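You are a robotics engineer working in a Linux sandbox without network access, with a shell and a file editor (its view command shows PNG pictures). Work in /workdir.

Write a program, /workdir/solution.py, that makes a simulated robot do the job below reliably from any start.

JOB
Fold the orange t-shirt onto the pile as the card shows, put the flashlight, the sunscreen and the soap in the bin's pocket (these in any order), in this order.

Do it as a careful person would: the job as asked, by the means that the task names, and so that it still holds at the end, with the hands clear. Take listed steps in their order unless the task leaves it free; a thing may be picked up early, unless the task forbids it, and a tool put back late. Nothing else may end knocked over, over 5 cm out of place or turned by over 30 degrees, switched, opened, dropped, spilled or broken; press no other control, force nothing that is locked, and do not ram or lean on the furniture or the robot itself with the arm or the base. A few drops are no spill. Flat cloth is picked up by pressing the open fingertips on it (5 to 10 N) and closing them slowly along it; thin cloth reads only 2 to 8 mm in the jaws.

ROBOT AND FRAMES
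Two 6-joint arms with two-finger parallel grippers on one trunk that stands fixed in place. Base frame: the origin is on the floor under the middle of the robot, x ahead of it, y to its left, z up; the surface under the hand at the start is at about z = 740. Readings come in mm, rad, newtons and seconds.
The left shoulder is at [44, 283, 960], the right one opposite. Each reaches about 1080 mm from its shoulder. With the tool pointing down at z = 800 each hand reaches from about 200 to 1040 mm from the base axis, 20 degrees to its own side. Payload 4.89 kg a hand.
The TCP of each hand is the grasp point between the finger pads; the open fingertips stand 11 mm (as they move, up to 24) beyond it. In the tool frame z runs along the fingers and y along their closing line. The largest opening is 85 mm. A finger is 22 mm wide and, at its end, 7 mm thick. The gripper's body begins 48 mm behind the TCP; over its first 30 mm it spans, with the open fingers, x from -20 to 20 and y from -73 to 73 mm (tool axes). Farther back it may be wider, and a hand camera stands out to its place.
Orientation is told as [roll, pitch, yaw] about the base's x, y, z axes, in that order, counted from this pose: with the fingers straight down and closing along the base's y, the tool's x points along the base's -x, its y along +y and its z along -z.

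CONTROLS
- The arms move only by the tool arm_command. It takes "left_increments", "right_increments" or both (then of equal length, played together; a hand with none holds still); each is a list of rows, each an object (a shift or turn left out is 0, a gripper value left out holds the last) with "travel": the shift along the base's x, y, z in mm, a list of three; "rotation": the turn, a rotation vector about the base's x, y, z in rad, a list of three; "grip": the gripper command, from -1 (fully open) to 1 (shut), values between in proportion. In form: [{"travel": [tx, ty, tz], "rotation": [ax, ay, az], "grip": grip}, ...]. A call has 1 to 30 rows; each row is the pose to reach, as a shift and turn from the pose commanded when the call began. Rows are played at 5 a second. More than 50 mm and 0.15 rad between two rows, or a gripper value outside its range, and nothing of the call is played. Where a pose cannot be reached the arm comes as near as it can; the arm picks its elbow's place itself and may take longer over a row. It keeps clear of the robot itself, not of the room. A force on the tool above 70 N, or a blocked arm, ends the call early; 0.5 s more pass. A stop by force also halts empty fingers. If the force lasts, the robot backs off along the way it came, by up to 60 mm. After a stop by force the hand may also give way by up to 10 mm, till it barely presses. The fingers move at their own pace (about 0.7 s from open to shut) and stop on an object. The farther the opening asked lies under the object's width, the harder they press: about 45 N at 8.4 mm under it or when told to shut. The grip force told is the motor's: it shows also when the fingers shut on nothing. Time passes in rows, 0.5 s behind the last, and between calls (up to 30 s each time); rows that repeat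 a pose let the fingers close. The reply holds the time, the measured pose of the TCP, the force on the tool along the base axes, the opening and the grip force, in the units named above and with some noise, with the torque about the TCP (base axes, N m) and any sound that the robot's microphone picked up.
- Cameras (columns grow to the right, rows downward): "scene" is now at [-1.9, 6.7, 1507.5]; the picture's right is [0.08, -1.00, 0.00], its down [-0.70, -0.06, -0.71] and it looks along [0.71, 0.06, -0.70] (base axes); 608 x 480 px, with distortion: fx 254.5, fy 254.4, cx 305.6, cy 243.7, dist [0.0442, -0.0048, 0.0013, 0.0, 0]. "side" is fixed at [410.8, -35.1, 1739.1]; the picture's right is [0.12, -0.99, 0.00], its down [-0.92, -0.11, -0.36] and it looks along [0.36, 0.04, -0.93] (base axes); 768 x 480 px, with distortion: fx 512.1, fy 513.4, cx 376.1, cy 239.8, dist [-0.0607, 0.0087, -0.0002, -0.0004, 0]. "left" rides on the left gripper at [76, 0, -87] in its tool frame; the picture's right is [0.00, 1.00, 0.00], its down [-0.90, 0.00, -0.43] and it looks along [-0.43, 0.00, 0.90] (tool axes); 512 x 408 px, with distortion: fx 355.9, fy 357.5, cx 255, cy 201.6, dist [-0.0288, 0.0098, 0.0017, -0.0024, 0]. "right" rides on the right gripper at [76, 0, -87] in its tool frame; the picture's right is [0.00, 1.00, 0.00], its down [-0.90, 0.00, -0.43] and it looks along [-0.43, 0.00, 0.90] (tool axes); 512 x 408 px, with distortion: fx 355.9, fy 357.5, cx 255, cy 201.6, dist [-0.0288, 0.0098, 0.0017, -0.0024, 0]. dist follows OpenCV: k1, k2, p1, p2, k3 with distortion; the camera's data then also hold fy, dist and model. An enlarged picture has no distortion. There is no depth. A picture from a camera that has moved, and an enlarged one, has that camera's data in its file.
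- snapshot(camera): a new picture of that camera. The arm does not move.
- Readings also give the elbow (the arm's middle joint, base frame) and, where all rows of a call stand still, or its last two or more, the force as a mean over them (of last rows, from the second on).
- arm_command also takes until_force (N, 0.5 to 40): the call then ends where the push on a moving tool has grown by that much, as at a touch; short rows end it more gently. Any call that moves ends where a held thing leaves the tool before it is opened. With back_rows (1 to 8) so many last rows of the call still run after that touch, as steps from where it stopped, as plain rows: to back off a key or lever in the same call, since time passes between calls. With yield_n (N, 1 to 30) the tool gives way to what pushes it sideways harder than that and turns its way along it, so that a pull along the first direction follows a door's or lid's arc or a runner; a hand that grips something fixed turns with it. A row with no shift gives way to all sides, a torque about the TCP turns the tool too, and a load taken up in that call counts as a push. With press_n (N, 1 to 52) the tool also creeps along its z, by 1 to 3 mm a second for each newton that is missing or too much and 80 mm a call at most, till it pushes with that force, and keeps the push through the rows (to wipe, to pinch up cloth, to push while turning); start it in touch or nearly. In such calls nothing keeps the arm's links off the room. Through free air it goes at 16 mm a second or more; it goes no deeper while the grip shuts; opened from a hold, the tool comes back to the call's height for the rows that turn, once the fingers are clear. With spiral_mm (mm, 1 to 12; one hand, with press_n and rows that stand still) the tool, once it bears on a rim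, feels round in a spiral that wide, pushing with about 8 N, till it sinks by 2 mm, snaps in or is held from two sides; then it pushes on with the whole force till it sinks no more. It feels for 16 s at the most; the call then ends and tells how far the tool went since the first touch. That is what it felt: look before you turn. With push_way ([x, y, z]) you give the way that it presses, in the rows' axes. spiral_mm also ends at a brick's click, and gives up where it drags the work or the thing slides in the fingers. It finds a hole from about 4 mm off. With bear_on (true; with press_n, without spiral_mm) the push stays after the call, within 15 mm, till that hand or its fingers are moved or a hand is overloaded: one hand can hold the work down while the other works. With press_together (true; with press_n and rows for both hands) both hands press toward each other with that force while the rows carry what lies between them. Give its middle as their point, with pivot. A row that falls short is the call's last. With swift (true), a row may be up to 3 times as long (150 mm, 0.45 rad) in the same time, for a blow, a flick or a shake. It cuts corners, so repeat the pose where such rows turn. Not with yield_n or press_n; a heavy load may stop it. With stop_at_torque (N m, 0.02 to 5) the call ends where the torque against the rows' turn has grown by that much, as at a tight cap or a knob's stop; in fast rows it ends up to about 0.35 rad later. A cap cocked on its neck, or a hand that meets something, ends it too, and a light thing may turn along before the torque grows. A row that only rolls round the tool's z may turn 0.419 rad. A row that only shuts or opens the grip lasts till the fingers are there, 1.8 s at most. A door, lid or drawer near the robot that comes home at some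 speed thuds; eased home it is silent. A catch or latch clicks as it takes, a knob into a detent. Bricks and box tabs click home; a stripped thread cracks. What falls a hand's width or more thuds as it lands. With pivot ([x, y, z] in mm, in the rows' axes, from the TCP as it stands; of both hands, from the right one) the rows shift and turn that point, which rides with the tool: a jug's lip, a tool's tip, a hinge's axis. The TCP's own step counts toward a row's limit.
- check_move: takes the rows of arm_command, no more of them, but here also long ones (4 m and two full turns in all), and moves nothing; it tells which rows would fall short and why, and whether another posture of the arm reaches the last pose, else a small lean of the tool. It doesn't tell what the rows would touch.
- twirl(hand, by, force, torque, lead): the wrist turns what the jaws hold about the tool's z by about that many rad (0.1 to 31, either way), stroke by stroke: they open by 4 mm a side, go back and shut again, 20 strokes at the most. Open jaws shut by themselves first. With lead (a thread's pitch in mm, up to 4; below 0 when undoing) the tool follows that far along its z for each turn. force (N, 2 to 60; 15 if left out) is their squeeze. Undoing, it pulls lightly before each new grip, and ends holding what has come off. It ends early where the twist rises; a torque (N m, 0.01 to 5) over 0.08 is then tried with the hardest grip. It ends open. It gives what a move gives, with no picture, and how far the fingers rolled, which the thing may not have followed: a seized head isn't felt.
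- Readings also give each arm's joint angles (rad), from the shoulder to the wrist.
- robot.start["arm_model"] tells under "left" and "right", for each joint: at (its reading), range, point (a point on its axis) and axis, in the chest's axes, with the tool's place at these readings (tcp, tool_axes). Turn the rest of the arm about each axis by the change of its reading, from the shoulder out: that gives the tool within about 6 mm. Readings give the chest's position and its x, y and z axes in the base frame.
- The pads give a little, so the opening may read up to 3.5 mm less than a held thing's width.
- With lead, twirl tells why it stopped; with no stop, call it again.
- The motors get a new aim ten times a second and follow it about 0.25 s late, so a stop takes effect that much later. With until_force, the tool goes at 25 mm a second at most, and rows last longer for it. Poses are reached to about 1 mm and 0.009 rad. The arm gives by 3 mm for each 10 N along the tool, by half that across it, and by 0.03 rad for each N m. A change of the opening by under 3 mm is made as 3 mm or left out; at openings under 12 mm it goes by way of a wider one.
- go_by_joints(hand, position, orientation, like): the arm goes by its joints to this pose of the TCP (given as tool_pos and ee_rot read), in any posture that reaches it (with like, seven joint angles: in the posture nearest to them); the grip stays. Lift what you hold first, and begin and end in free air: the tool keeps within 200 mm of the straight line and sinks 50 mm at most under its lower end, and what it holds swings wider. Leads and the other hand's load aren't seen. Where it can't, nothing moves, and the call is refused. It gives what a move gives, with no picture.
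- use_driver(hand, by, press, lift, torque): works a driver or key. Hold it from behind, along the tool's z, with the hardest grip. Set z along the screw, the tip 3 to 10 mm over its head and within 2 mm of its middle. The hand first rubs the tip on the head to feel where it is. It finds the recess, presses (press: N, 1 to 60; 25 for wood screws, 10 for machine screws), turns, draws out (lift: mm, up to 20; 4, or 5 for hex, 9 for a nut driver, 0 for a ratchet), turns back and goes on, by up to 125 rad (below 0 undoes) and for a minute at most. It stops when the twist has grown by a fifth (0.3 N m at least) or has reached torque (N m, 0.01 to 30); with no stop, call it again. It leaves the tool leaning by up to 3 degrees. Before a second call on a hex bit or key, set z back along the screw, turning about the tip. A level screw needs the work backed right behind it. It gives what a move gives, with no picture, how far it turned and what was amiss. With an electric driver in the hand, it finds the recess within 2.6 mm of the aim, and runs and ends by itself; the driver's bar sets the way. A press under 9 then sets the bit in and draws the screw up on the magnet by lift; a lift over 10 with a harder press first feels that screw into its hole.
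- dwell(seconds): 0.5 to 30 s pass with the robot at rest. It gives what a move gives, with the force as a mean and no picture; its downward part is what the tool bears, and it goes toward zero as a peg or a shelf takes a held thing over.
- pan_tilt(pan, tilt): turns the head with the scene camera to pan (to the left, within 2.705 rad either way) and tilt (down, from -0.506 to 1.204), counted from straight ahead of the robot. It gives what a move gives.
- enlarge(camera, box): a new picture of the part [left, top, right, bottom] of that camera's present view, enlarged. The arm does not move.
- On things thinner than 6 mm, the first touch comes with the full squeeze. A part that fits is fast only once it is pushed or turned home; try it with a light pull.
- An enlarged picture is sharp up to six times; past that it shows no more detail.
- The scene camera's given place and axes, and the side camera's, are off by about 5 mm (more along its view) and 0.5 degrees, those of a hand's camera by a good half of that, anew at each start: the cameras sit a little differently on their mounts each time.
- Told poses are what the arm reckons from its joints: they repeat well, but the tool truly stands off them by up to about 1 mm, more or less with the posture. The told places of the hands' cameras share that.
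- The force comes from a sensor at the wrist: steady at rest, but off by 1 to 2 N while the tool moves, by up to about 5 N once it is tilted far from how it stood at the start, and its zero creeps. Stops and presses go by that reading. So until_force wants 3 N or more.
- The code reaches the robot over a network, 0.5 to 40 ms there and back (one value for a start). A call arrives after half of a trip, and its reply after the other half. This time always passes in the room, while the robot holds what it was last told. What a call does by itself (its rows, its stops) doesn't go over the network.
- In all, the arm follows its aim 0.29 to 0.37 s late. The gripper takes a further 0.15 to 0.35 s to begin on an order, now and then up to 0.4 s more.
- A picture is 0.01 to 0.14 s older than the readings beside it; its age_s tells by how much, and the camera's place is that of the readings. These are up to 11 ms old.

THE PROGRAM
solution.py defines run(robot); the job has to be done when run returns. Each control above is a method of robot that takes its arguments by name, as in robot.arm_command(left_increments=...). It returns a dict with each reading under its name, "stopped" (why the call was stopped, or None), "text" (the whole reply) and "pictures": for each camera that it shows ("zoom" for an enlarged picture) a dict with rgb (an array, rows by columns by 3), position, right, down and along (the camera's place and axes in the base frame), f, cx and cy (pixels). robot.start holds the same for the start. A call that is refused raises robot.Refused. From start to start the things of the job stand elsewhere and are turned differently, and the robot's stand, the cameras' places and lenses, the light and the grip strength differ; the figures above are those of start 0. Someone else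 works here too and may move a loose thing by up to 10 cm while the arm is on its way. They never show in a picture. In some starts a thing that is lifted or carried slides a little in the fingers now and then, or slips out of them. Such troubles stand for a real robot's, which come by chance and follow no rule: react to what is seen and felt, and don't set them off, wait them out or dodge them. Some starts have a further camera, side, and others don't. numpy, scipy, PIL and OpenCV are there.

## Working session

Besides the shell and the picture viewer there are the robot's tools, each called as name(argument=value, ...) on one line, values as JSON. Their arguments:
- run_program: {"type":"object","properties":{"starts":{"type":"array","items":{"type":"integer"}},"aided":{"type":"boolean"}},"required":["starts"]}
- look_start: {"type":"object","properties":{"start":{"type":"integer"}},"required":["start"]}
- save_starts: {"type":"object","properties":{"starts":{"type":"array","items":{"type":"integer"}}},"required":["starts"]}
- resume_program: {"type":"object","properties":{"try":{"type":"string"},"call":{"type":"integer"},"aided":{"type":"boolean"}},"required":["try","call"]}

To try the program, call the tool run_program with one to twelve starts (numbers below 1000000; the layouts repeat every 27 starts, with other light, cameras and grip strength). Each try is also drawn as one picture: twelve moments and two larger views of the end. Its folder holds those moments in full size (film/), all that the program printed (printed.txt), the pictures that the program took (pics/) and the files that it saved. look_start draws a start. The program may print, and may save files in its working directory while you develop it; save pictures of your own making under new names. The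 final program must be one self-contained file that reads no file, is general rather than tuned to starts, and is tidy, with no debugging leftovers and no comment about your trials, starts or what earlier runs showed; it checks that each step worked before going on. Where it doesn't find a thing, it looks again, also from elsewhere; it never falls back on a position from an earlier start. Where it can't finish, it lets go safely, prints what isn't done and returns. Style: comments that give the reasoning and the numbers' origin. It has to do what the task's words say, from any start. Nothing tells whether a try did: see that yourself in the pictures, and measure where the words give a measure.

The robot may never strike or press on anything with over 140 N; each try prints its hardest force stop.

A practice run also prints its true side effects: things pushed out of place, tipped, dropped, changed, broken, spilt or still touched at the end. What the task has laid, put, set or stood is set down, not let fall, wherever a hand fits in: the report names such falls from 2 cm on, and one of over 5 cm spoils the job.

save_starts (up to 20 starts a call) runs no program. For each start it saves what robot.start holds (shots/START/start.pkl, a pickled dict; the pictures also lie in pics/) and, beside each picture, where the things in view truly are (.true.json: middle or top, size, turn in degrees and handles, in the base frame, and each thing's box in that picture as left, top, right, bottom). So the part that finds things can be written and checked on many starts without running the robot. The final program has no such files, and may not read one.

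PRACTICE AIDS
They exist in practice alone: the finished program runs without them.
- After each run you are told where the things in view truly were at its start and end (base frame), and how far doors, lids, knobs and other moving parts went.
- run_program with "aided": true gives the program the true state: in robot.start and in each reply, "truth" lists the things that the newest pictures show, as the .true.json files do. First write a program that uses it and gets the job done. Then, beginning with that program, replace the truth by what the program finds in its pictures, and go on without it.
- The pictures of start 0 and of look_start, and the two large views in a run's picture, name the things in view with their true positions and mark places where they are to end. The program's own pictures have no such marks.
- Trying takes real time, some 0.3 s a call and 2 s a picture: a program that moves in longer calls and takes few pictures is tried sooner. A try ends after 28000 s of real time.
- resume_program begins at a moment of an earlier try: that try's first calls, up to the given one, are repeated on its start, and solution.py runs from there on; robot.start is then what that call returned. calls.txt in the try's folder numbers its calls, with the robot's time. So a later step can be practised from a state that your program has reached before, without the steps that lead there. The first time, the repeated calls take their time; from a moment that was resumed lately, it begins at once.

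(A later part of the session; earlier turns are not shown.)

```bash
cd /workdir/dev; cat p3_work.py
```

```text
# ----------------------------------------------------------------------------------------------
# The work place and the moves that handle cloth
# ----------------------------------------------------------------------------------------------

FREE = vec(235.0, 270.0)          # the middle of the free part of the table, left of the bin


class Work:
    def __init__(self, robot):
        self.arms = Arms(robot)
        self.bin = self.pile = None
        self.bulk = {}        # for a hand that holds cloth: the way it leaves the fingers, counted from the yaw

    def survey(self):
        """Finds the table, the bin and the pile, and sets the table's frame."""
        arms = self.arms
        view = View(arms.robot.start["pictures"]["scene"], arms)
        for pan in (0.0, 0.5, -0.5, 1.0, -1.0, None):
            outline = find_pile(view, (-200, -1200), (1300, 1200))
            if outline is not None:
                break
            if pan is None:
                raise Trouble("the pile is nowhere to be seen")
            self.travel({})
            arms.call("pan_tilt", pan=pan, tilt=0.75)
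            view = arms.picture("scene")
        pile = Box.around(outline).middle
        yaw, gap, _ = find_edge(view, pile, angle(pile) + np.radians(np.arange(-40, 40, 1.0)),
                                np.arange(220, 450, 3.0), (-250, 450))
        _, right, _ = find_edge(view, pile, [yaw + np.pi / 2], np.arange(250, 600, 3.0), (-250, 250))
        # The head sees the lower edge of the table's front, which seems 22 mm nearer.
        gap -= 22
        arms.set_frame(arms.to_base([*(pile - gap * heading(yaw) + 160 * perp(heading(yaw))), 0]), yaw)
        arms.wall = TABLE_WIDTH - right - 160
        self.travel({"left": [self.rise("left", 330), self.view_pose("left", (170, 300))],
                     "right": [self.rise("right", 330), self.view_pose("right", (250, -230), 520)]})
        yaw, gap, _ = find_edge(arms.picture("left"), vec(200, 250), np.radians(np.arange(-2, 2.1, 0.25)),
                                np.arange(160, 240, 1.5), (-250, 250))
        for target, height in (((250, -230), 520), ((250, -160), 620), ((170, -200), 620)):
            view = self.look(target, height, "right")
            outline = find_pile(view)
            box = outline is not None and find_bin(view, Box.around(outline).middle)
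            if box:
                break
        else:
            raise Trouble("the bin is nowhere to be seen")
        origin = vec(200, 250) - gap * heading(yaw)
        origin += perp(heading(yaw)) * np.max((box.corners - origin) @ perp(heading(yaw)))
        self.set_bin(Box((box.middle - origin) @ turn2(yaw), box.yaw - yaw, BIN))
        arms.wall -= origin[1]
        arms.set_frame(arms.to_base([*origin, 0]), arms.yaw + yaw)

    def set_bin(self, box):
        """The pile lies in the middle of the bin's large compartment."""
        self.bin, self.pile = box, Box(box.place((53, 0)), box.yaw, PILE)

    def view_pose(self, hand, target, height=620.0, yaw=0.0):
        """A pose from which the hand's camera has the target amid the part of its picture that the
        fingers leave free: that lies 0.34 rad ahead of the tool's axis."""
        for tilt in np.arange(0.06, 0.9, 0.06):
            for way in (0, 0.3, -0.3, 0.6, -0.6, 0.9, -0.9):
                pose = Pose((0, 0, 0), yaw + way, tilt * heading(yaw + way))
                camera = vec(*(target - height * np.tan(tilt + 0.34) * heading(pose.yaw)), height)
                pose.at = camera - pose.axes @ (CAMERA - (0, 0, TIP))
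                if self.arms.reaches(hand, pose.at, pose.yaw, pose.lean):
                    return pose
        raise Trouble("the %s camera cannot see %s" % (hand, target))

    def rise(self, hand, z=130.0):
        """The waypoint that takes a low hand straight up, clear of everything on the table."""
        now = self.arms.aim[hand]
        return self.arms.nearest(hand, now.to(z=max(z, now.at[2])).at, now.yaw, 1.45, np.linalg.norm(now.lean))

    def rest_pose(self, hand):
        """High up in front of its own shoulder, out of the other arm's way."""
        arms = self.arms
        return arms.nearest(hand, (*(arms.foot[hand] + 520 * arms.ahead)[:2], 400), angle(arms.ahead))

    def travel(self, paths):
        """Moves empty hands. One that has no path and holds nothing goes to rest meanwhile."""
        for hand in HANDS:
            if hand not in paths and hand not in self.bulk and dist(self.arms.aim[hand].at, self.rest_pose(hand).at) > 20:
                paths[hand] = [self.rise(hand), self.rest_pose(hand)]
        if paths:
            self.arms.travel(paths)

    def look(self, target, height=620.0, hand="left", yaw=0.0):
        """A view of the target by this hand's camera, with its fingers open."""
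        pose = self.view_pose(hand, vec(*target), height, yaw)
        if dist(self.arms.aim[hand].at, pose.at) > 5:
            self.travel({hand: [(self.rise(hand), 85.0), pose, pose]})
        return self.arms.picture(hand)

    def clear_of_bin(self, pose, opening):
        """Whether the fingers and the camera stay off the bin's rim."""
        points = pose.hull(opening)
        return not np.any((self.bin.clearance(points) < 6) & (points[:, 2] < RIM + 14))

    def pinch_pose(self, hand, place, yaw, opening, slack=0.6, height=0.0):
        """The pose that sets both fingertips on the table round this place, with a yaw near the one
        asked or its reverse, or None. The hand leans only about the line between its fingertips,
        so that both touch."""
        arms = self.arms
        if place[0] < 6:
            return None
        turn, flip, tilt = (a.ravel() for a in np.meshgrid(
            np.linspace(-slack, slack, 13), np.arange(-2, 3) * np.pi, np.arange(-0.8, 0.81, 0.05)))
        yaws = yaw + turn + flip
        way = heading(yaws).T
        # A leaning finger touches with its rear corner, 11 mm from its middle.
        at = np.column_stack([place + way * np.clip(40 * tilt, -8, 8)[:, None], height + 11 * np.abs(np.sin(tilt))])
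        lean = way * tilt[:, None]
        good = arms.reaches(hand, at, yaws, lean) & arms.reaches(hand, at + (0, 0, 70), yaws, lean)
        cost = 1.5 * np.abs(tilt) + np.abs(turn) + 0.1 * np.abs(yaws - angle(place - arms.foot[hand][:2]))
        for k in [k for k in np.argsort(cost) if good[k]][:150]:
            pose = Pose(at[k], yaws[k], lean[k])
            if self.clear_of_bin(pose, opening) and (OTHER[hand] not in self.bulk
                                                     or min(arms.room(hand, pose.moved(dz=dz)) for dz in (0, 70)) > 0):
                return pose
        return None

    def touch(self, hand, pose, deeper):
        """Goes down from over this pose till the fingers bear on something. Returns the pose that
        presses a little deeper: the arm gives 0.3 mm for each newton."""
        if not self.arms.go(hand, pose.moved(dz=-14), until_force=4):
            raise Trouble("the fingers met nothing")
        return self.arms.aim[hand].moved(dz=-deeper)

    def pinch(self, poses, opening, inward, above=12.0):
        """Presses the open fingertips of each hand on the cloth, with about 6 N, and shuts them
        along it. inward is the way from there into the cloth."""
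        arms = self.arms
        for deeper in (1.3, 1.8, 2.3):
            self.travel({h: [(self.rise(h, 70), opening), (pose.moved(dz=70), opening),
                             (pose.moved(dz=above), opening, 200)] for h, pose in poses.items()})
            pressed = {h: self.touch(h, pose, deeper) for h, pose in poses.items()}
            # The fingers grow longer as they shut, and the hand rises with them.
            rise = 0.8 * (TIP - tip_length(opening))
            arms.play({h: [(pose.moved(dz=rise), 0.0)] for h, pose in pressed.items()})
            self.bulk.update({h: angle(inward) - pose.yaw for h, pose in poses.items()})
            # A hand that is left empty tries again, farther in and a little harder.
            poses = {h: pose.moved(*(9 * inward)) for h, pose in poses.items() if not self.holds(h)}
            if not poses:
                break
        self.check_hold()

    def tip_pose(self, hand, tip, inward):
        return self.pinch_pose(hand, tip + 17 * inward, angle(inward), 40.0, 1.2)

    def pinch_tip(self, hand, tip, inward, above=12.0):
        pose = self.tip_pose(hand, tip, inward)
        if pose is None:
            raise Trouble("the %s hand cannot get at the shirt" % hand)
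        self.pinch({hand: pose}, 40.0, inward, above)

    def holds(self, hand):
        """Cloth reads 1.6 mm or more in the jaws, and empty jaws up to 0.4."""
        return self.arms.opening(hand) > 0.8

    def check_hold(self):
        for hand in self.bulk:
            if not self.holds(hand):
                raise Trouble("the %s hand has no hold of the shirt" % hand)

    def carry(self, waypoints, speed):
        """Moves the hands that hold the cloth. Each waypoint gives a pose for each of them."""
        stopped = self.arms.move({h: [point[h] for point in waypoints] for h in waypoints[0]}, speed)
        if stopped:
            raise Trouble("the move was stopped: %s" % stopped)
        self.check_hold()

    def let_go(self, hands, away=(0.0, 0.0)):
        """Opens just enough to free the cloth, and fully once the fingers have drawn off it."""
        arms = self.arms
        arms.move({h: [(arms.aim[h], 26.0), (arms.aim[h].moved(*away, 20), 26.0), (arms.aim[h].moved(*away, 45), 50.0)]
                   for h in hands})
        for hand in hands:
            self.bulk.pop(hand, None)

    def yaw_for(self, hand, way):
        """The yaw at which the held cloth leaves the fingers towards this heading."""
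        plane = angle(self.arms.aim[hand].at - self.arms.foot[hand])
        return plane + np.clip(wrap(way - self.bulk[hand] - plane), -2.5, 2.5)

    def press_paths(self, hand, places, yaws, slack, height, opening):
        """Lists of poses that keep both open fingertips on the cloth along these places, with these
        yaws or their reverse, give or take slack; the most upright first."""
        turn, flip, tilt = (a.ravel() for a in np.meshgrid(
            np.linspace(-slack, slack, 21), np.arange(-3, 4) * np.pi, np.arange(-0.8, 0.81, 0.1)))
        yaws = yaws + (turn + flip)[:, None]
        lean = tilt[:, None, None] * np.moveaxis(heading(yaws), 0, -1)
        z = height + 11 * np.abs(np.sin(tilt)) - (TIP - tip_length(opening)) * np.cos(tilt)
        at = np.concatenate([np.broadcast_to(places, lean.shape), np.broadcast_to(z[:, None, None], (*yaws.shape, 1))], -1)
        good = (self.arms.reaches(hand, at, yaws, lean) & self.arms.reaches(hand, at + (0, 0, 65), yaws, lean)).all(1)
        cost = np.abs(tilt) + 0.2 * np.abs(turn) + 0.05 * np.abs(yaws.mean(1) + 0.5 * SIDE[hand])
        paths = ([Pose(*pose) for pose in zip(at[k], yaws[k], lean[k])] for k in np.argsort(cost) if good[k])
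        return list(itertools.islice((path for path in paths if self.clear_of_bin(path[-1], opening)), 120))

    def slide(self, frames, spots=((0, 0),), slack=np.pi / 2, height=0.0):
        """Slides the cloth from the first of these frames through the others. The open fingertips
        press on it at one or two spots of the frame, side by side across it give or take slack. Cloth
        holds on the pads and on itself better than on what it lies on, so it follows as one piece.
        Returns False, without moving, if the hands cannot go that way."""
        arms = self.arms
        steps = [a.towards(b, s) for a, b in zip(frames, frames[1:]) for s in np.linspace(0, 1, 5)]
        yaws = np.array([step.yaw for step in steps])
        # One hand steers the cloth by its spread fingers. Two need not, and so stay off the bare table.
        opening = 85.0 if len(spots) == 1 else 40.0

        def ways(hand, spot):
            return self.press_paths(hand, [step.place(spot) for step in steps], yaws, slack, height, opening)

        if len(spots) == 2:
            options = ({"right": right, "left": left}
                       for right, left in itertools.product(ways("right", spots[0])[:16], ways("left", spots[1])[::2])
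                       if all(arms.room("left", left[k].moved(dz=a), right[k].moved(dz=b)) > 8
                              for k, a, b in ((0, 22, 0), (0, 0, 0), (0, 65, 65), (-1, 0, 0))))
        else:
            options = ({hand: path} for hand in HANDS for path in ways(hand, spots[0]))
        paths = next(options, None)
        if paths is None:
            return False
        self.travel({h: [(self.rise(h), opening), path[0].moved(dz=65), (path[0].moved(dz=22), opening, 200)]
                     for h, path in paths.items()})
        for hand, path in paths.items():
            dz = self.touch(hand, path[0], 2.2).at[2] - path[0].at[2]
            paths[hand] = [pose.moved(dz=dz) for pose in (*path, path[-1], path[-1].moved(dz=40))]
        arms.move(paths, 130)
        return True

    def find_shirt(self):
        """The shirt, wherever it lies: seen whole if that can be."""
        seen = []
        for hand, target in (("left", FREE), ("right", self.pile.middle), ("left", (80, 100))):
            try:
                seen.append(Cloth(self.look(target, hand=hand), 10))
            except Trouble:
                continue
            if seen[-1].whole:
                break
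        if not seen:
            raise Trouble("the shirt is nowhere to be seen")
        return max(seen, key=lambda cloth: cloth.area)

    def pinch_inside(self, cloth):
        """Pinches the shirt well inside its outline, with the left hand if that reaches. Only the upper
        layers are caught, so that a folded shirt falls open. On the pile, the shoulder that is needed
        lies at the far right. Returns the hand."""
        inner = cloth.inner(45)[::20]
        for hand, place in itertools.product(HANDS, inner[np.argsort(inner @ vec(-1, 0.5))]):
            height = (PILE_TOP + 8) * (self.pile.clearance(place) < -10)
            # Seen from the front, what lies on the pile seems some 20 mm farther off.
            pose = self.pinch_pose(hand, place - (0.4 * height, 0), 0.0, 40.0, 1.2, height)
            if pose:
                self.pinch({hand: pose}, 40.0, vec(-1, 0), above=35)
                return hand
        raise Trouble("no hand can get at the shirt")

    def put_down(self):
        """Lays down whatever the hands hold of the shirt on the free part of the table."""
        arms = self.arms
        holding = [hand for hand in self.bulk if self.holds(hand)]
        keep = ["left"] if "left" in holding else holding
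        if set(self.bulk) - set(keep):
            self.let_go(set(self.bulk) - set(keep))
        for hand in keep:
            self.travel({})
            yaw = arms.aim[hand].yaw
            path = [self.rise(hand, 300), *[arms.nearest(hand, (x, FREE[1], z), yaw) for x, z in ((200, 480), (330, 50))]]
            arms.go(hand, *path, speed=BRISK)
            self.let_go([hand])

    def recover(self):
        """After a mishap, frees the hands: gently if that can be."""
        try:
            self.put_down()
        except Trouble:
            self.let_go(list(self.bulk) or HANDS)
```

```bash
cd /workdir/dev; sed -n 1,250p p4_shirt.py
```

```text
# ----------------------------------------------------------------------------------------------
# The shirt
# ----------------------------------------------------------------------------------------------

HOLD = 124.0                      # between two hands on the edge of the folded shirt
PATIENCE = 1300.0                 # seconds after which the shirt is given up; an attempt takes 250
CARD, NEAT = 17.0, 25.0           # mm by which it may be off the pile's shape: by the card, and at most
LANE = 130.0                      # y of the shirt's middle where both hands work on it, next to the bin
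SPLAY = 0.75                      # rad by which the fingers of two such hands point inward


class Folding(Work):
    state = "heap"        # what the shirt last was: a "heap", "spread" with its collar farthest, or "folded"

    def hang(self, place, span, line=np.pi / 2, lean=0.0, inward=0.0):
        """Poses of two hands that hold corners of the shirt span apart along the heading line, the
        right one at this place or as near it as both arms reach. The cloth leaves each hand
        towards the other, turned by inward towards the far side."""
        arms = self.arms
        yaws = {"right": self.yaw_for("right", line - inward), "left": self.yaw_for("left", line - np.pi + inward)}
        for back in range(0, 300, 10):
            right = vec(*place) - (back * np.sign(place[0]), 0, 0)
            places = {"right": right, "left": right + (*(span * heading(line)), 0)}
            poses = arms.poses(places, yaws, {h: lean * unit((places[h] - arms.foot[h])[:2]) for h in HANDS})
            if poses:
                return poses
        raise Trouble("the arms cannot hold the shirt there")

    def lifted(self):
        return {h: self.rise(h, self.arms.aim[h].at[2] + 90) for h in HANDS}

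    def first_tip(self, cloth):
        """Where to take the shirt first. A shoulder is best: the point farthest from it is then a
        corner of the hem. On a heap, the tip that sticks out most is the best guess."""
        frame, outline = cloth.lie(), cloth.outline
        # The left shoulder of a shirt that lies face down brings the print towards the robot.
        side = -1 if cloth.print_shows else 1
        if frame:
            score = -np.linalg.norm(outline - frame.place((NECK, 72 * side)), axis=1)
        elif self.state == "spread":
            score = outline @ vec(1, 0.4 * side)
        else:
            score = (np.linalg.norm(outline - cloth.points.mean(0), axis=1) - 0.3 * np.maximum(outline[:, 0] - 330, 0)
                     - np.maximum(70 - self.bin.clearance(outline), 0))
        return cloth.tip(score - 3 * np.maximum(25 - outline[:, 0], 0))

    def take_lowest(self):
        """Hangs the shirt from the left hand, and takes its lowest point with the right one."""
        arms = self.arms
        # It is 490 mm long then. That point lands where the right hand reaches well, and the rest is
        # laid out from there in a line.
        land, way = vec(40, 40), unit(vec(0.45, 0.9))
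        now, yaw = arms.aim["left"], self.yaw_for("left", angle(-way))
        path = [arms.nearest("left", (*(land + s * way), z), yaw, 0.9)
                for s, z in ((0, 490), (0, 490), (40, 450), (170, 330), (310, 200), (440, 60))]
        up = arms.nearest("left", (*(0.7 * now.at[:2] + 0.3 * land), 300), now.yaw)
        self.travel({})
        self.carry([{"left": pose} for pose in (up, *path)], BRISK)
        for _ in range(4):
            cloth = Cloth(self.look((130, 120), 430, "right", 0.6))
            tip, inward = cloth.tip(np.linalg.norm(cloth.outline - arms.aim["left"].at[:2], axis=1))
            if tip[0] > 10 and self.bin.clearance(tip) > 25 and self.tip_pose("right", tip, inward):
                return self.pinch_tip("right", tip, inward)
            # The point lies at the bin, over the table's edge or too far left: drag it from there.
            further = vec(75, 35, 0) if tip[1] < 70 else vec(70, -70, 0)
            self.carry([{"left": arms.nearest("left", arms.aim["left"].at + further, yaw)}] * 2, 150)
        raise Trouble("the right hand cannot get at the shirt")

    def lay_diagonal(self):
        """Lays the shirt, which hangs between both hands, down away from the robot, so that what hung
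        lowest lies nearest. The left hand lets go. Returns a frame from the right hand along that line."""
        arms = self.arms
        span, line = dist(arms.aim["left"].at, arms.aim["right"].at) + 10, 1.35
        path = [self.hang((x, 40, z), span, line, lean) for x, z, lean in
                ((50, 290, 0.2), (50, 290, 0.2), (90, 220, 0.3), (170, 140, 0.5), (250, 70, 0.7))]
        self.carry([self.lifted(), *[self.hang((100, 20, 340), span)] * 3], BRISK)
        self.carry(path, 300)
        self.carry([{"left": arms.aim["left"].moved(dx=30, dz=-45)}], 225)
        self.let_go(["left"])
        return Box(arms.aim["right"].at[:2], line)

    def take_hem(self):
        """Gets a corner of the hem into each hand."""
        cloth = self.find_shirt()
        tip = self.first_tip(cloth)
        if self.state != "folded" and self.tip_pose("left", *tip):
            self.pinch_tip("left", *tip, above=30)
        elif self.pinch_inside(cloth) == "right":
            raise Trouble("the shirt lay out of the left hand's reach")
        self.state = "heap"
        for _ in range(4):
            self.take_lowest()
            frame = self.lay_diagonal()
            cloth = Cloth(self.look((230, 320), 640))
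            along, depth = frame.local(cloth.outline).T
            # Folded along a diagonal the shirt is a triangle, whose apex is nearer to the hem's end of it.
            if depth.max() > 150 and along[np.argmax(depth)] < 0.48 * along.max():
                return self.pinch_tip("left", *cloth.tip(depth - 0.42 * along))
            # So the left hand had the hem, and the collar lies 0.38 rad off the diagonal from there. The
            # shoulder that is needed is on one side of it or the other, by the face that is up.
            bearing = np.arctan2(depth, along.max() - along) - (0.27 if cloth.print_shows else 0.49)
            tip = cloth.tip(-along - 2000 * np.abs(bearing) - 3 * np.maximum(25 - cloth.outline[:, 0], 0))
            self.carry([{"right": self.arms.aim["right"].to(z=35)}], 225)
            self.let_go(["right"])
            self.pinch_tip("left", *tip, above=30)
        raise Trouble("the hem is not to be found")

    def lay_out(self):
        """Lays the shirt, which both hands hold by the hem, flat on the table with the hem nearest."""
        arms = self.arms
        span = 255.0          # the hem, less the corners in the fingers and a little slack
        self.carry([self.lifted(), *[self.hang((100, 70, 470), span - 10, lean=0.3, inward=0.8)] * 4], BRISK)
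        # The collar lands far off; the hands then sink and draw back, so that the cloth is pulled
        # smooth as it settles. The hem ends up hanging over the table's edge.
        far = self.hang((320, 50, 430), span, 1.3, inward=0.8)
        x = far["right"].at[0]
        self.carry([far] * 5, 225)
        self.carry([self.hang((max(x - back, -110), y, z), span, line, inward=0.8) for back, y, z, line in
                    ((5, 52, 385, 1.3), (40, 60, 345, 1.33), (130, 76, 255, 1.42), (230, 82, 160, 1.5),
                     (320, 82, 80, 1.57), (390, 82, 15, 1.57))], 225)
        self.let_go(HANDS)
        # Towed by the collar, all of it comes on the table, whose edge combs the hem out. It trails
        # straight only if it is towed by its middle line.
        cloth = Cloth(self.look((230, 230)))
        collar = cloth.body([-0.25, -0.05], start=120)[0].place((NECK - 22, 0))
        inner = cloth.inner(10)
        start = inner[np.argmin(np.linalg.norm(inner - collar, axis=1))]
        # The sleeve and the fingers beside it need 270 mm next to the bin. The shirt ends up a little
        # aslant, which leaves its hem nearer to the right arm.
        y = max(245, 270 - self.bin.clearance((340, 0))) + 20
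        if not any(self.slide([Box(start), Box((x, y), 0.1)], slack=0.1) for x in (450, 438, 425)):
            raise Trouble("no hand can tow the shirt")

    def spread(self):
        """Spreads the shirt face down. Returns how it then looks, and its frame."""
        self.take_hem()
        # A shirt that is much narrower than its 304 mm has a pleat; less is asked of each new try.
        for width in (284, 270, 255):
            self.lay_out()
            cloth = Cloth(self.look(FREE))
            rough = cloth.lie()
            if cloth.print_shows or not rough or abs(rough.yaw) > 0.6:
                raise Trouble("the shirt does not lie face down with its hem nearest")
            frame, inside = cloth.body([-0.2, 0.0, 0.2])
            # A hem's corner that is turned in does no harm, as the sides are to be folded anyway. A
            # shoulder that is narrower than 120 mm has its sleeve tucked under it.
            kept = np.abs(SEAMS[:, 1]) < HALF_FOLDED
            waist, shoulders = ([cloth.edge(frame, vec(0, side), along) for side in (1, -1)] for along in (70, 375))
            if (np.mean(np.abs(inside) < 15) > 0.82 and np.mean(np.abs(inside[kept]) < 22) > 0.85
                    and sum(waist) > width and min(shoulders) > 120):
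                self.state = "spread"
                return cloth, frame
            for hand in HANDS:
                self.pinch_tip(hand, *cloth.tip(cloth.outline @ heading(frame.yaw + SIDE[hand] * 0.75 * np.pi)))
        raise Trouble("the shirt does not lie flat")

    def plan_turn(self, moves, frame, skew):
        """moves: hand -> the places from and to which it is to turn the side of the cloth. The first
        of them pinches with a yaw that is off by skew, and comes square on the way. Returns the poses
        of the pinch and of the way from there, or None if the hands cannot do that."""
        arms = self.arms
        skews = dict(zip(moves, (skew, 0.0)))
        poses = {h: self.pinch_pose(h, start, frame.yaw + skews[h], 30.0, 0.3) for h, (start, _) in moves.items()}
        if None in poses.values():
            return None
        plan = [arms.poses({h: pose.at for h, pose in poses.items()}, {h: pose.yaw for h, pose in poses.items()},
                           {h: pose.lean for h, pose in poses.items()}, True)]
        for step in zip(*[arc(dist(*move), 11.0) for move in moves.values()]):
            if plan[-1]:
                places = {h: vec(*(poses[h].at[:2] + s * (end - start)), z) for (h, (start, end)), (s, z) in zip(moves.items(), step)}
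                plan.append(arms.poses(places, {h: poses[h].yaw - step[0][0] * skews[h] for h in moves},
                                       {h: pose.lean for h, pose in plan[-1].items()}))
        return plan if plan[-1] and max(np.linalg.norm(pose.lean) for pose in plan[-1].values()) < 0.9 else None

    def turn_in(self, moves, frame):
        """Turns the side of the cloth over at one or two points, each given as the places from and
        to. Returns False, without moving, if the hands cannot do that. At the hem's left corner the
        right hand reaches farther if it pinches along the corner's diagonal."""
        ways = ([(("right", "left"), 0.0), (("left", "right"), 0.0), (("right", "left"), 0.55)] if len(moves) == 2
                else [(("left",), 0.0), (("right",), 0.0)])
        for hands, skew in ways:
            plan = self.plan_turn(dict(zip(hands, moves)), frame, skew)
            if plan:
                inward = unit(moves[0][1] - moves[0][0])
                self.pinch(plan[0], 30.0, inward)
                self.carry(plan[1:], 150)
                self.let_go(hands, 6 * inward)
                return True
        return False

    def fold_side(self, cloth, frame, side, least):
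        """Turns in what lies at least so far beyond the fold's line on this side. Returns whether there
        was any."""
        def move(along, shift=0.0, more=0.0):
            out = cloth.edge(frame, vec(0, side), along) - 14
            end = min(2 * HALF_FOLDED - out - more, out - 25)
            return frame.place((along, side * out)), frame.place((along + shift, side * end))

        stations = np.arange(16, 410, 8.0)
        out = np.array([cloth.edge(frame, vec(0, side), along) for along in stations]) - HALF_FOLDED
        sleeve = np.argmax(out - 0.8 * np.maximum(np.abs(stations - 305) - 10, 0))
        try:
            if out[0] > 30 and out[sleeve] > 30:
                if not self.turn_in([move(stations[0]), move(stations[sleeve])], frame):
                    # With one hand, the hem's corner goes first and folds on a slant, so that it does
                    # not drag the sleeve. The sleeve then straightens the fold, which stays slacker
                    # than with two hands and so is taken farther.
                    self.turn_in([move(stations[0], 12, 6)], frame)
                    self.turn_in([move(stations[sleeve], 8, 20)], frame)
            elif out.max() > least:
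                self.turn_in([move(stations[np.argmax(ndimage.uniform_filter1d(np.maximum(out, 0), 3))])], frame)
        except Trouble as trouble:
            print("folding a side:", trouble)
            self.let_go(list(self.bulk))
        return out.max() > least

    def find_body(self, frame, folded):
        """Looks at the shirt, which lies in about this frame with these sides folded in. Returns how it
        looks, and its frame."""
        cloth = Cloth(self.look(frame.place((LENGTH / 2, -50 * sum(folded)))), 5)
        frame, inside = cloth.body(frame.yaw + vec(-0.08, 0.08), folded)
        if np.mean(np.abs(inside) < 20) < 0.6:
            raise Trouble("the shirt has lost its shape")
        return cloth, frame

    def fold_in(self, cloth, frame, sides):
        """Folds these sides till nothing is left beyond their lines, or no more is gained. Returns how
        the shirt then looks, and its frame."""
        for least in (14, 14, 18, 24, 30):
            if not any(self.fold_side(cloth, frame, side, least) for side in sides):
                return cloth, frame
            cloth, frame = self.find_body(frame, sides)
        raise Trouble("the sides will not stay in")

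    def fold_sides(self, cloth, frame):
        """Folds the sides and sleeves in. Returns the strip that is left."""
        # The fingers need 30 mm between the right sleeve and the bin.
        room = self.bin.clearance(cloth.outline).min()
        if room < 24:
            goal = Box(frame.middle + (0, 8), frame.yaw + (42 - room) / 330)
            self.slide([frame, goal], [(310, 0)])
            cloth, frame = self.find_body(goal, [])
        frame = self.fold_in(cloth, frame, [-1])[1]
        # That makes room to slide the shirt towards the bin, where both hands reach its left side.
        goal = Box((22, LANE - 8))
        for _ in range(4):
            to = goal
            if not self.slide([frame, goal], [(44, -55), (330, -20)]):
                # The right hand does not reach the hem, so the left one swings that nearer, round the collar.
                to = Box(frame.middle - (0, 70), frame.yaw + 70 / NECK)
```

```bash
cd /workdir/dev; sed -n 250,500p p4_shirt.py; cat p6_run.py
```

```text
                to = Box(frame.middle - (0, 70), frame.yaw + 70 / NECK)
                self.slide([frame, to], [(60, -40)])
            cloth, frame = self.find_body(to, [-1])
            if dist(frame.middle, goal.middle) < 30 and abs(frame.yaw) < 0.1:
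                break
        cloth, frame = self.fold_in(cloth, frame, [1, -1])
        strip = Box.around(cloth.outline, frame.yaw)
        if np.any(np.abs(strip.size - (LENGTH, PILE[1])) > (22, 20)):
            raise Trouble("with its sides in, the shirt measures %s" % strip.size.round())
        return strip

    def overhang(self, box, over, turn, spot, height):
        """Slides the cloth, turning it by this much, till its near end juts out over the table's
        edge. Returns its rectangle and the middle of that end, as if it did not droop."""
        length = box.size[0]
        for askew in (0.1, 0.15, 0.2):
            goal = Box((length / 2 - over, LANE + 15 * bool(turn)), box.yaw + turn - wrap(box.yaw + turn, np.pi))
            # While it turns, its corners need 150 mm all round. A hand that has to lean cannot turn.
            clear = Box((170, 165), box.yaw)
            way = [box, clear, Box(clear.middle, goal.yaw), goal] if turn else [box, goal]
            if not any(all(self.slide(leg, [spot], height=height) for leg in legs) for legs in ([way], [way[:2], way[1:]])):
                break
            cloth = Cloth(self.look(goal.middle, 340 + 0.55 * length), 8)
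            box, turn = Box.around(cloth.outline), 0.0
            box = Box(box.place(((box.size[0] - length) / 2, 0)), box.yaw, (length, box.size[1]))
            if abs(length / 2 - box.middle[0] - over) < 10 and abs(box.yaw) < askew:
                left, right = (cloth.edge(box, vec(0, side), over + 15 - length / 2) for side in (1, -1))
                return box, box.place((-length / 2, (left - right) / 2))
        raise Trouble("the shirt will not slide to the table's edge")

    def pair(self, place, z, way, pitch, dip=0.0, lead=0.0):
        """Poses of both hands at the corners of an end of the folded shirt, which leaves them along
        the heading way and falls by pitch. The fingers lie in the cloth's plane and point inward,
        which keeps the wrists apart and off the trunk. The left hand leads the right one by the vector
        lead. A place out of reach is drawn in."""
        along = vec(*(np.cos(pitch) * heading(way)), -np.sin(pitch))
        left = vec(*perp(heading(way)), 0)
        ideal = {}
        for hand in HANDS:
            out = SIDE[hand] * np.cos(dip) * left + np.sin(dip) * np.cross(along, left)
            fingers, closing = np.cos(SPLAY) * along - np.sin(SPLAY) * out, np.cross(out, along)
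            ideal[hand] = Pose.of(vec(0, 0, 0), np.column_stack([np.cross(closing, fingers), closing, fingers]),
                                  way + SIDE[hand] * np.pi / 2)
        for back in range(0, 100, 6):
            poses = self.arms.poses({h: vec(place[0] - back, place[1], z) + SIDE[h] * (HOLD * left + lead) / 2 for h in HANDS},
                                    {h: ideal[h].yaw for h in HANDS}, {h: ideal[h].lean for h in HANDS})
            if poses:
                return poses
        raise Trouble("the arms cannot hold the shirt at %s" % place.round())

    def bite(self, end, way):
        """Takes the overhanging end with both hands, one finger under it and one over it: unlike a
        pinch, that gets all layers. way is the heading of the cloth. Returns how deep they hold."""
        # The corners of the lower fingers reach 8 mm beyond their tips, and keep 5 mm off the table.
        depth = -13 - end[0] - HOLD / 2 * abs(np.sin(way))

        def lower_tips(along, z, opening, pitch=0.3):
            place = end + along * heading(way)
            poses = self.pair(place + 0.22 * opening * heading(way), z + 0.4 * opening, way, pitch, 0.35)
            for hand, pose in poses.items():
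                tip = pose.axes @ (0, opening / 2 * SIDE[hand], tip_length(opening) - TIP)
                pose.at = vec(*(place + SIDE[hand] * HOLD / 2 * perp(heading(way))), z) - tip
            return poses

        # The lower fingers come down beyond the end, go under it and lift it level. The hands sink
        # as they shut, so that those fingers stay where they are.
        above = lower_tips(-18, 80, 85.0, 0.9)
        self.travel({h: [(self.rise(h), 85.0), above[h]] for h in HANDS})
        steps = [(lower_tips(along, z, opening), opening, speed) for along, z, opening, speed in
                 ((-22, -60, 85.0, 200), (depth - 4, -60, 85.0, 200), (depth - 2, -28, 72.0, 80),
                  (depth - 1, -14, 56.0, 40), (depth, -4, 40.0, 25), (depth, 2, 24.0, 25))]
        if self.arms.move({h: [(poses[h], opening, speed) for poses, opening, speed in steps] for h in HANDS}):
            raise Trouble("the hands met something at the table's edge")
        self.arms.move({h: [(self.arms.aim[h], 0.0)] for h in HANDS})
        self.bulk = {h: way - self.arms.aim[h].yaw for h in HANDS}
        self.check_hold()
        return depth

    def lay_end(self, place, z, way, sweep):
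        """Lets go of a bitten end. It stands up between the fingers, and the near ones tip it over."""
        arms = self.arms
        path = [self.pair(place + ahead * heading(way), z + dz, way, 1.8) for ahead, dz in ((sweep, 6), (sweep + 6, 50))]
        arms.move({h: [(arms.aim[h], 26.0), (path[0][h], 26.0, 120), path[1][h]] for h in HANDS})
        self.bulk = {}

    def fold_in_half(self, strip):
        """Folds the hem up to the shoulders. Returns the packet."""
        strip, hem = self.overhang(strip, 42.0, 0.0, (-70, 0), 0.0)
        way, ahead, length = strip.yaw, heading(strip.yaw), strip.size[0]
        depth = self.bite(hem, way)
        hem += depth * ahead
        # To give the pile's length, the hem is to end 17 mm short of the collar's points, as on the
        # card. It slides on by 20 mm as it is let go.
        short, height, sweep = 37 + depth, 30.0, 42.0
        reach = length - short - depth

        # The right hand may not reach the shoulders; the strip is then drawn back as far as is needed.
        def within_reach(pull):
            place = hem + (reach + sweep + 5 - pull) * ahead + (0, 20 - HOLD / 2)
            return self.arms.leaning("right", (*place, 24), -np.pi / 2, 0.85)

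        start = hem - next((pull for pull in range(0, 150, 10) if within_reach(pull)), 150) * ahead
        rising = [self.pair(start + s * reach * ahead, max(z, 50), way, 1.1) for s, z in arc(reach, 20.0)[1:4]]
        self.carry([self.pair(hem - 10 * ahead, 35, way, 0.8), self.pair(start + 15 * ahead, 50, way, 1.1), *rising], 200)

        # Any slack at one hand has turned the strip on the way. With the hem upright, both hand
        # cameras see where the collar has come to lie.
        frame = Box(start + reach / 2 * ahead, way)
        top = frame.place(np.mean([self.collar_end(self.arms.picture(h), frame) for h in HANDS], 0))
        way = angle(top - start)
        goal = top - short * heading(way)
        self.carry([self.pair(frame.middle + (2 * s - 1) * (goal - frame.middle), z, way, 0.6 + 1.3 * s)
                    for s, z in arc(reach, height)[4:]], 200)
        self.lay_end(goal, height, way, sweep)
        self.state = "folded"
        packet = Box.around(Cloth(self.look(goal - 60 * ahead, 450), 10).outline, way)
        if np.any(np.abs(packet.size - PILE) > 22):
            raise Trouble("the folded shirt measures %s" % packet.size.round())
        return packet

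    @staticmethod
    def collar_end(view, frame):
        """The middle of the strip's far end, in a frame on the line along which it is being folded.
        The upright half hides what lies within 90 mm of that line."""
        plan = Plan(view, frame.middle - 330, frame.middle + 330, 5.0)
        local = frame.local(plan.xy)
        mask = largest(opened(plan.sample(Tints(view.rgb).orange.astype(np.float32)) > 0.5) & (local[..., 0] > 90))
        if mask.sum() < 1000:
            raise Trouble("the collar is not in view")
        along, across = local[mask].T
        end = along.max()
        return end, np.percentile(across[(along < end - 35) & (along > end - 75)], (1, 99)).mean()

    def lay_on_pile(self, packet):
        """Lays the packet on the pile, turned over. It is carried by its open end: hung from its
        fold, the sides would unroll."""
        outline = find_pile(self.look(self.pile.middle, 450))
        if outline is None:
            raise Trouble("the pile is not in view")
        self.pile = pile = Box(Box.around(outline).middle, Box.around(outline, self.bin.yaw).yaw, PILE)
        packet, end = self.overhang(packet, 61.0, np.pi, (0, 0), 10.0)
        length, way = packet.size[0], packet.yaw
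        hanging = length - self.bite(end, way)
        # Up round its fold, over to the pile's near edge, and down round the fold again.
        fold = packet.place((length / 2, 0))
        path = [self.pair(fold - hanging * np.cos(a) * heading(way), hanging * np.sin(a) + lift, way, a + 0.1)
                for a, lift in ((0.6, 10), (1.0, 15), (1.4, 85))]
        self.carry(path, 200)
        ahead, x = heading(pile.yaw), -length / 2 - 55
        self.carry([self.pair(pile.place((x + 12, 0)), PILE_TOP + hanging + 110, pile.yaw, np.pi / 2)] * 4, 200)
        # After an uneven bite it hangs askew, which only the head's camera sees while the hands hold.
        # One hand then leads the other: by 2/3 of the offset to swing it straight, were it stiff, and
        # by all of it as it is.
        aside = hanging_offset(self.arms.close_up((*pile.middle, PILE_TOP)), pile, x + 12)
        lead, near = np.clip(1 - aside, -15, 15), pile.place((x, -2 - 0.2 * aside))

        def holding(place, z, along):
            return self.pair(place, PILE_TOP + z, pile.yaw, 1.5 + 0.4 * along, lead=lead * unit((*(along * ahead), 1 - along)))

        # Centred on the pile, its fold lies this far back. It lies some 8 mm shorter than on the table,
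        # and 3 mm more are seen, as the fold is round.
        goal = (PILE[0] - length + 8) / 2 + 3
        # Any lower, the hands would press it on the pile, and that would slide along with it.
        height = 42.0
        for _ in range(3):
            # It is laid short, with the fold hanging over the pile's edge, and then towed on, which
            # also draws it flat.
            self.carry([holding(near + 12 * ahead, hanging + 45, 0.0)] * 2, 200)
            self.carry([holding(near + hanging * along * ahead, height + (hanging - height) * up, along)
                        for along, up in ((0.06, 1.02), (0.3, 0.84), (0.62, 0.58), (0.87, 0.24), (1, 0))], 150)
            tow = 0.0
            for _ in range(5):
                behind = fold_setback(self.arms.close_up((*pile.middle, PILE_TOP)), pile) - goal
                if behind > -4 or tow > 45:
                    break
                # A fold that droops seems farther out than it is.
                tow += min(-behind, 4 - 0.6 * behind)
                self.carry([holding(near + (hanging + tow) * ahead, height, 1.0)] * 2, 60)
            if behind < 8:
                return self.lay_end(near + (hanging + tow) * ahead, PILE_TOP + height, pile.yaw, 45.0)
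            near -= (behind + 8 - tow) * ahead
            self.carry([holding(near + 0.6 * hanging * ahead, 0.75 * hanging, 0.5)], 150)
        raise Trouble("the shirt will not lie on the pile's edge")

    def misfit(self):
        """The worst of the measures by which the card judges the shirt on the pile, in mm: how far its
        size and edges are off, how far anything stands up, and 1.7 times how far anything sticks out."""
        pile = self.pile
        views = [self.look(pile.middle, height, "left", yaw) for height, yaw in ((450, 0.0), (300, -0.9), (300, 0.5))]
        cloth = Cloth(views[0], PILE_TOP + 12)
        # With the collar on top and at the far end, the print lies 35 mm short of the middle.
        if not cloth.print_shows or dist(pile.local(cloth.print.mean(0)), (-35, 0)) > 35:
            return np.inf
        outline = pile.local(cloth.outline)
        out = np.array([-outline.min(0), outline.max(0)]) - PILE / 2
        # The fold and the sides are straight, so they have to follow the pile's edges all along.
        short = [PILE[0] / 2 - cloth.edge(pile, vec(-1, 0), across) for across in (-55, 0, 55)]
        short += [PILE[1] / 2 - cloth.edge(pile, vec(0, side), along) for side in (1, -1) for along in (-75, 0, 55)]
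        usual, top = np.percentile(relief(views, pile), (50, 95))
        # What is narrower than 50 mm and reaches beyond the rest sticks out. The collar's points lie
        # higher than the shoulders, and so seem 7 mm farther out than they are.
        rest = Box.around(cloth.plan.outline(opened(cloth.mask, 25)), pile.yaw)
        beyond = rest.clearance(cloth.outline) - 7 * (rest.local(cloth.outline)[:, 0] > rest.size[0] / 2)
        return max(*np.abs(out).ravel(), *np.abs(out.sum(0)), *short, top - usual, 1.7 * beyond.max())

    def fold_shirt(self):
        """Folds the shirt onto the pile, from the beginning again if a step fails or the result is not
        neat. Returns whether it is neat in the end."""
        try:
            self.pair(self.pile.place((PILE[0] / 2, 0)), PILE_TOP + 42, self.pile.yaw, 1.9)
        except Trouble:
            print("it takes both hands to lay the shirt on the pile, and one does not reach there")
            return False
        for _ in range(10):
            try:
                strip = self.fold_sides(*self.spread())
                self.lay_on_pile(self.fold_in_half(strip))
                misfit, spent = self.misfit(), self.arms.reply["t"] / PATIENCE
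                # The aim is the card's 17 mm. As time runs out, the 25 mm that count as neat will do, and
                # in the end a near miss is better than what another attempt may leave.
                if misfit <= np.interp(spent, (0.4, 0.7), (CARD, NEAT)) or spent > 0.85:
                    return misfit <= NEAT
                print("the shirt is %.0f mm off the pile's shape; folding it again" % misfit)
            except Trouble as trouble:
                print(trouble)
                if any(self.holds(hand) for hand in self.bulk):
                    self.state = "heap"
                self.recover()
            if self.arms.reply["t"] > PATIENCE:
                break
        return False


def arc(length, end_height):
    """The path on which an edge is turned over onto a place length away: the part of the way, and
    the height. It is flatter than a half circle, so that the cloth under it is never pulled."""
    return [((1 - np.cos(a)) / 2, end_height * (1 - np.cos(a)) / 2 + 0.4 * length * np.sin(a))
            for a in np.linspace(0, np.pi, 9)[1:]]




class Job(Folding, Packing):
    def do(self):
        """Returns what is left undone."""
        self.survey()
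        undone = [] if self.fold_shirt() else ["the shirt is not folded neatly on the pile"]
        return undone + ["the %s is not in the pocket" % name for name in self.pack()]


def run(robot):
    job = Job(robot)
    try:
        undone = job.do()
        job.travel({})
    except Trouble as trouble:
        undone = ["the work was broken off: %s" % trouble]
        job.recover()
    print("not done: " + "; ".join(undone) if undone else "done")
```

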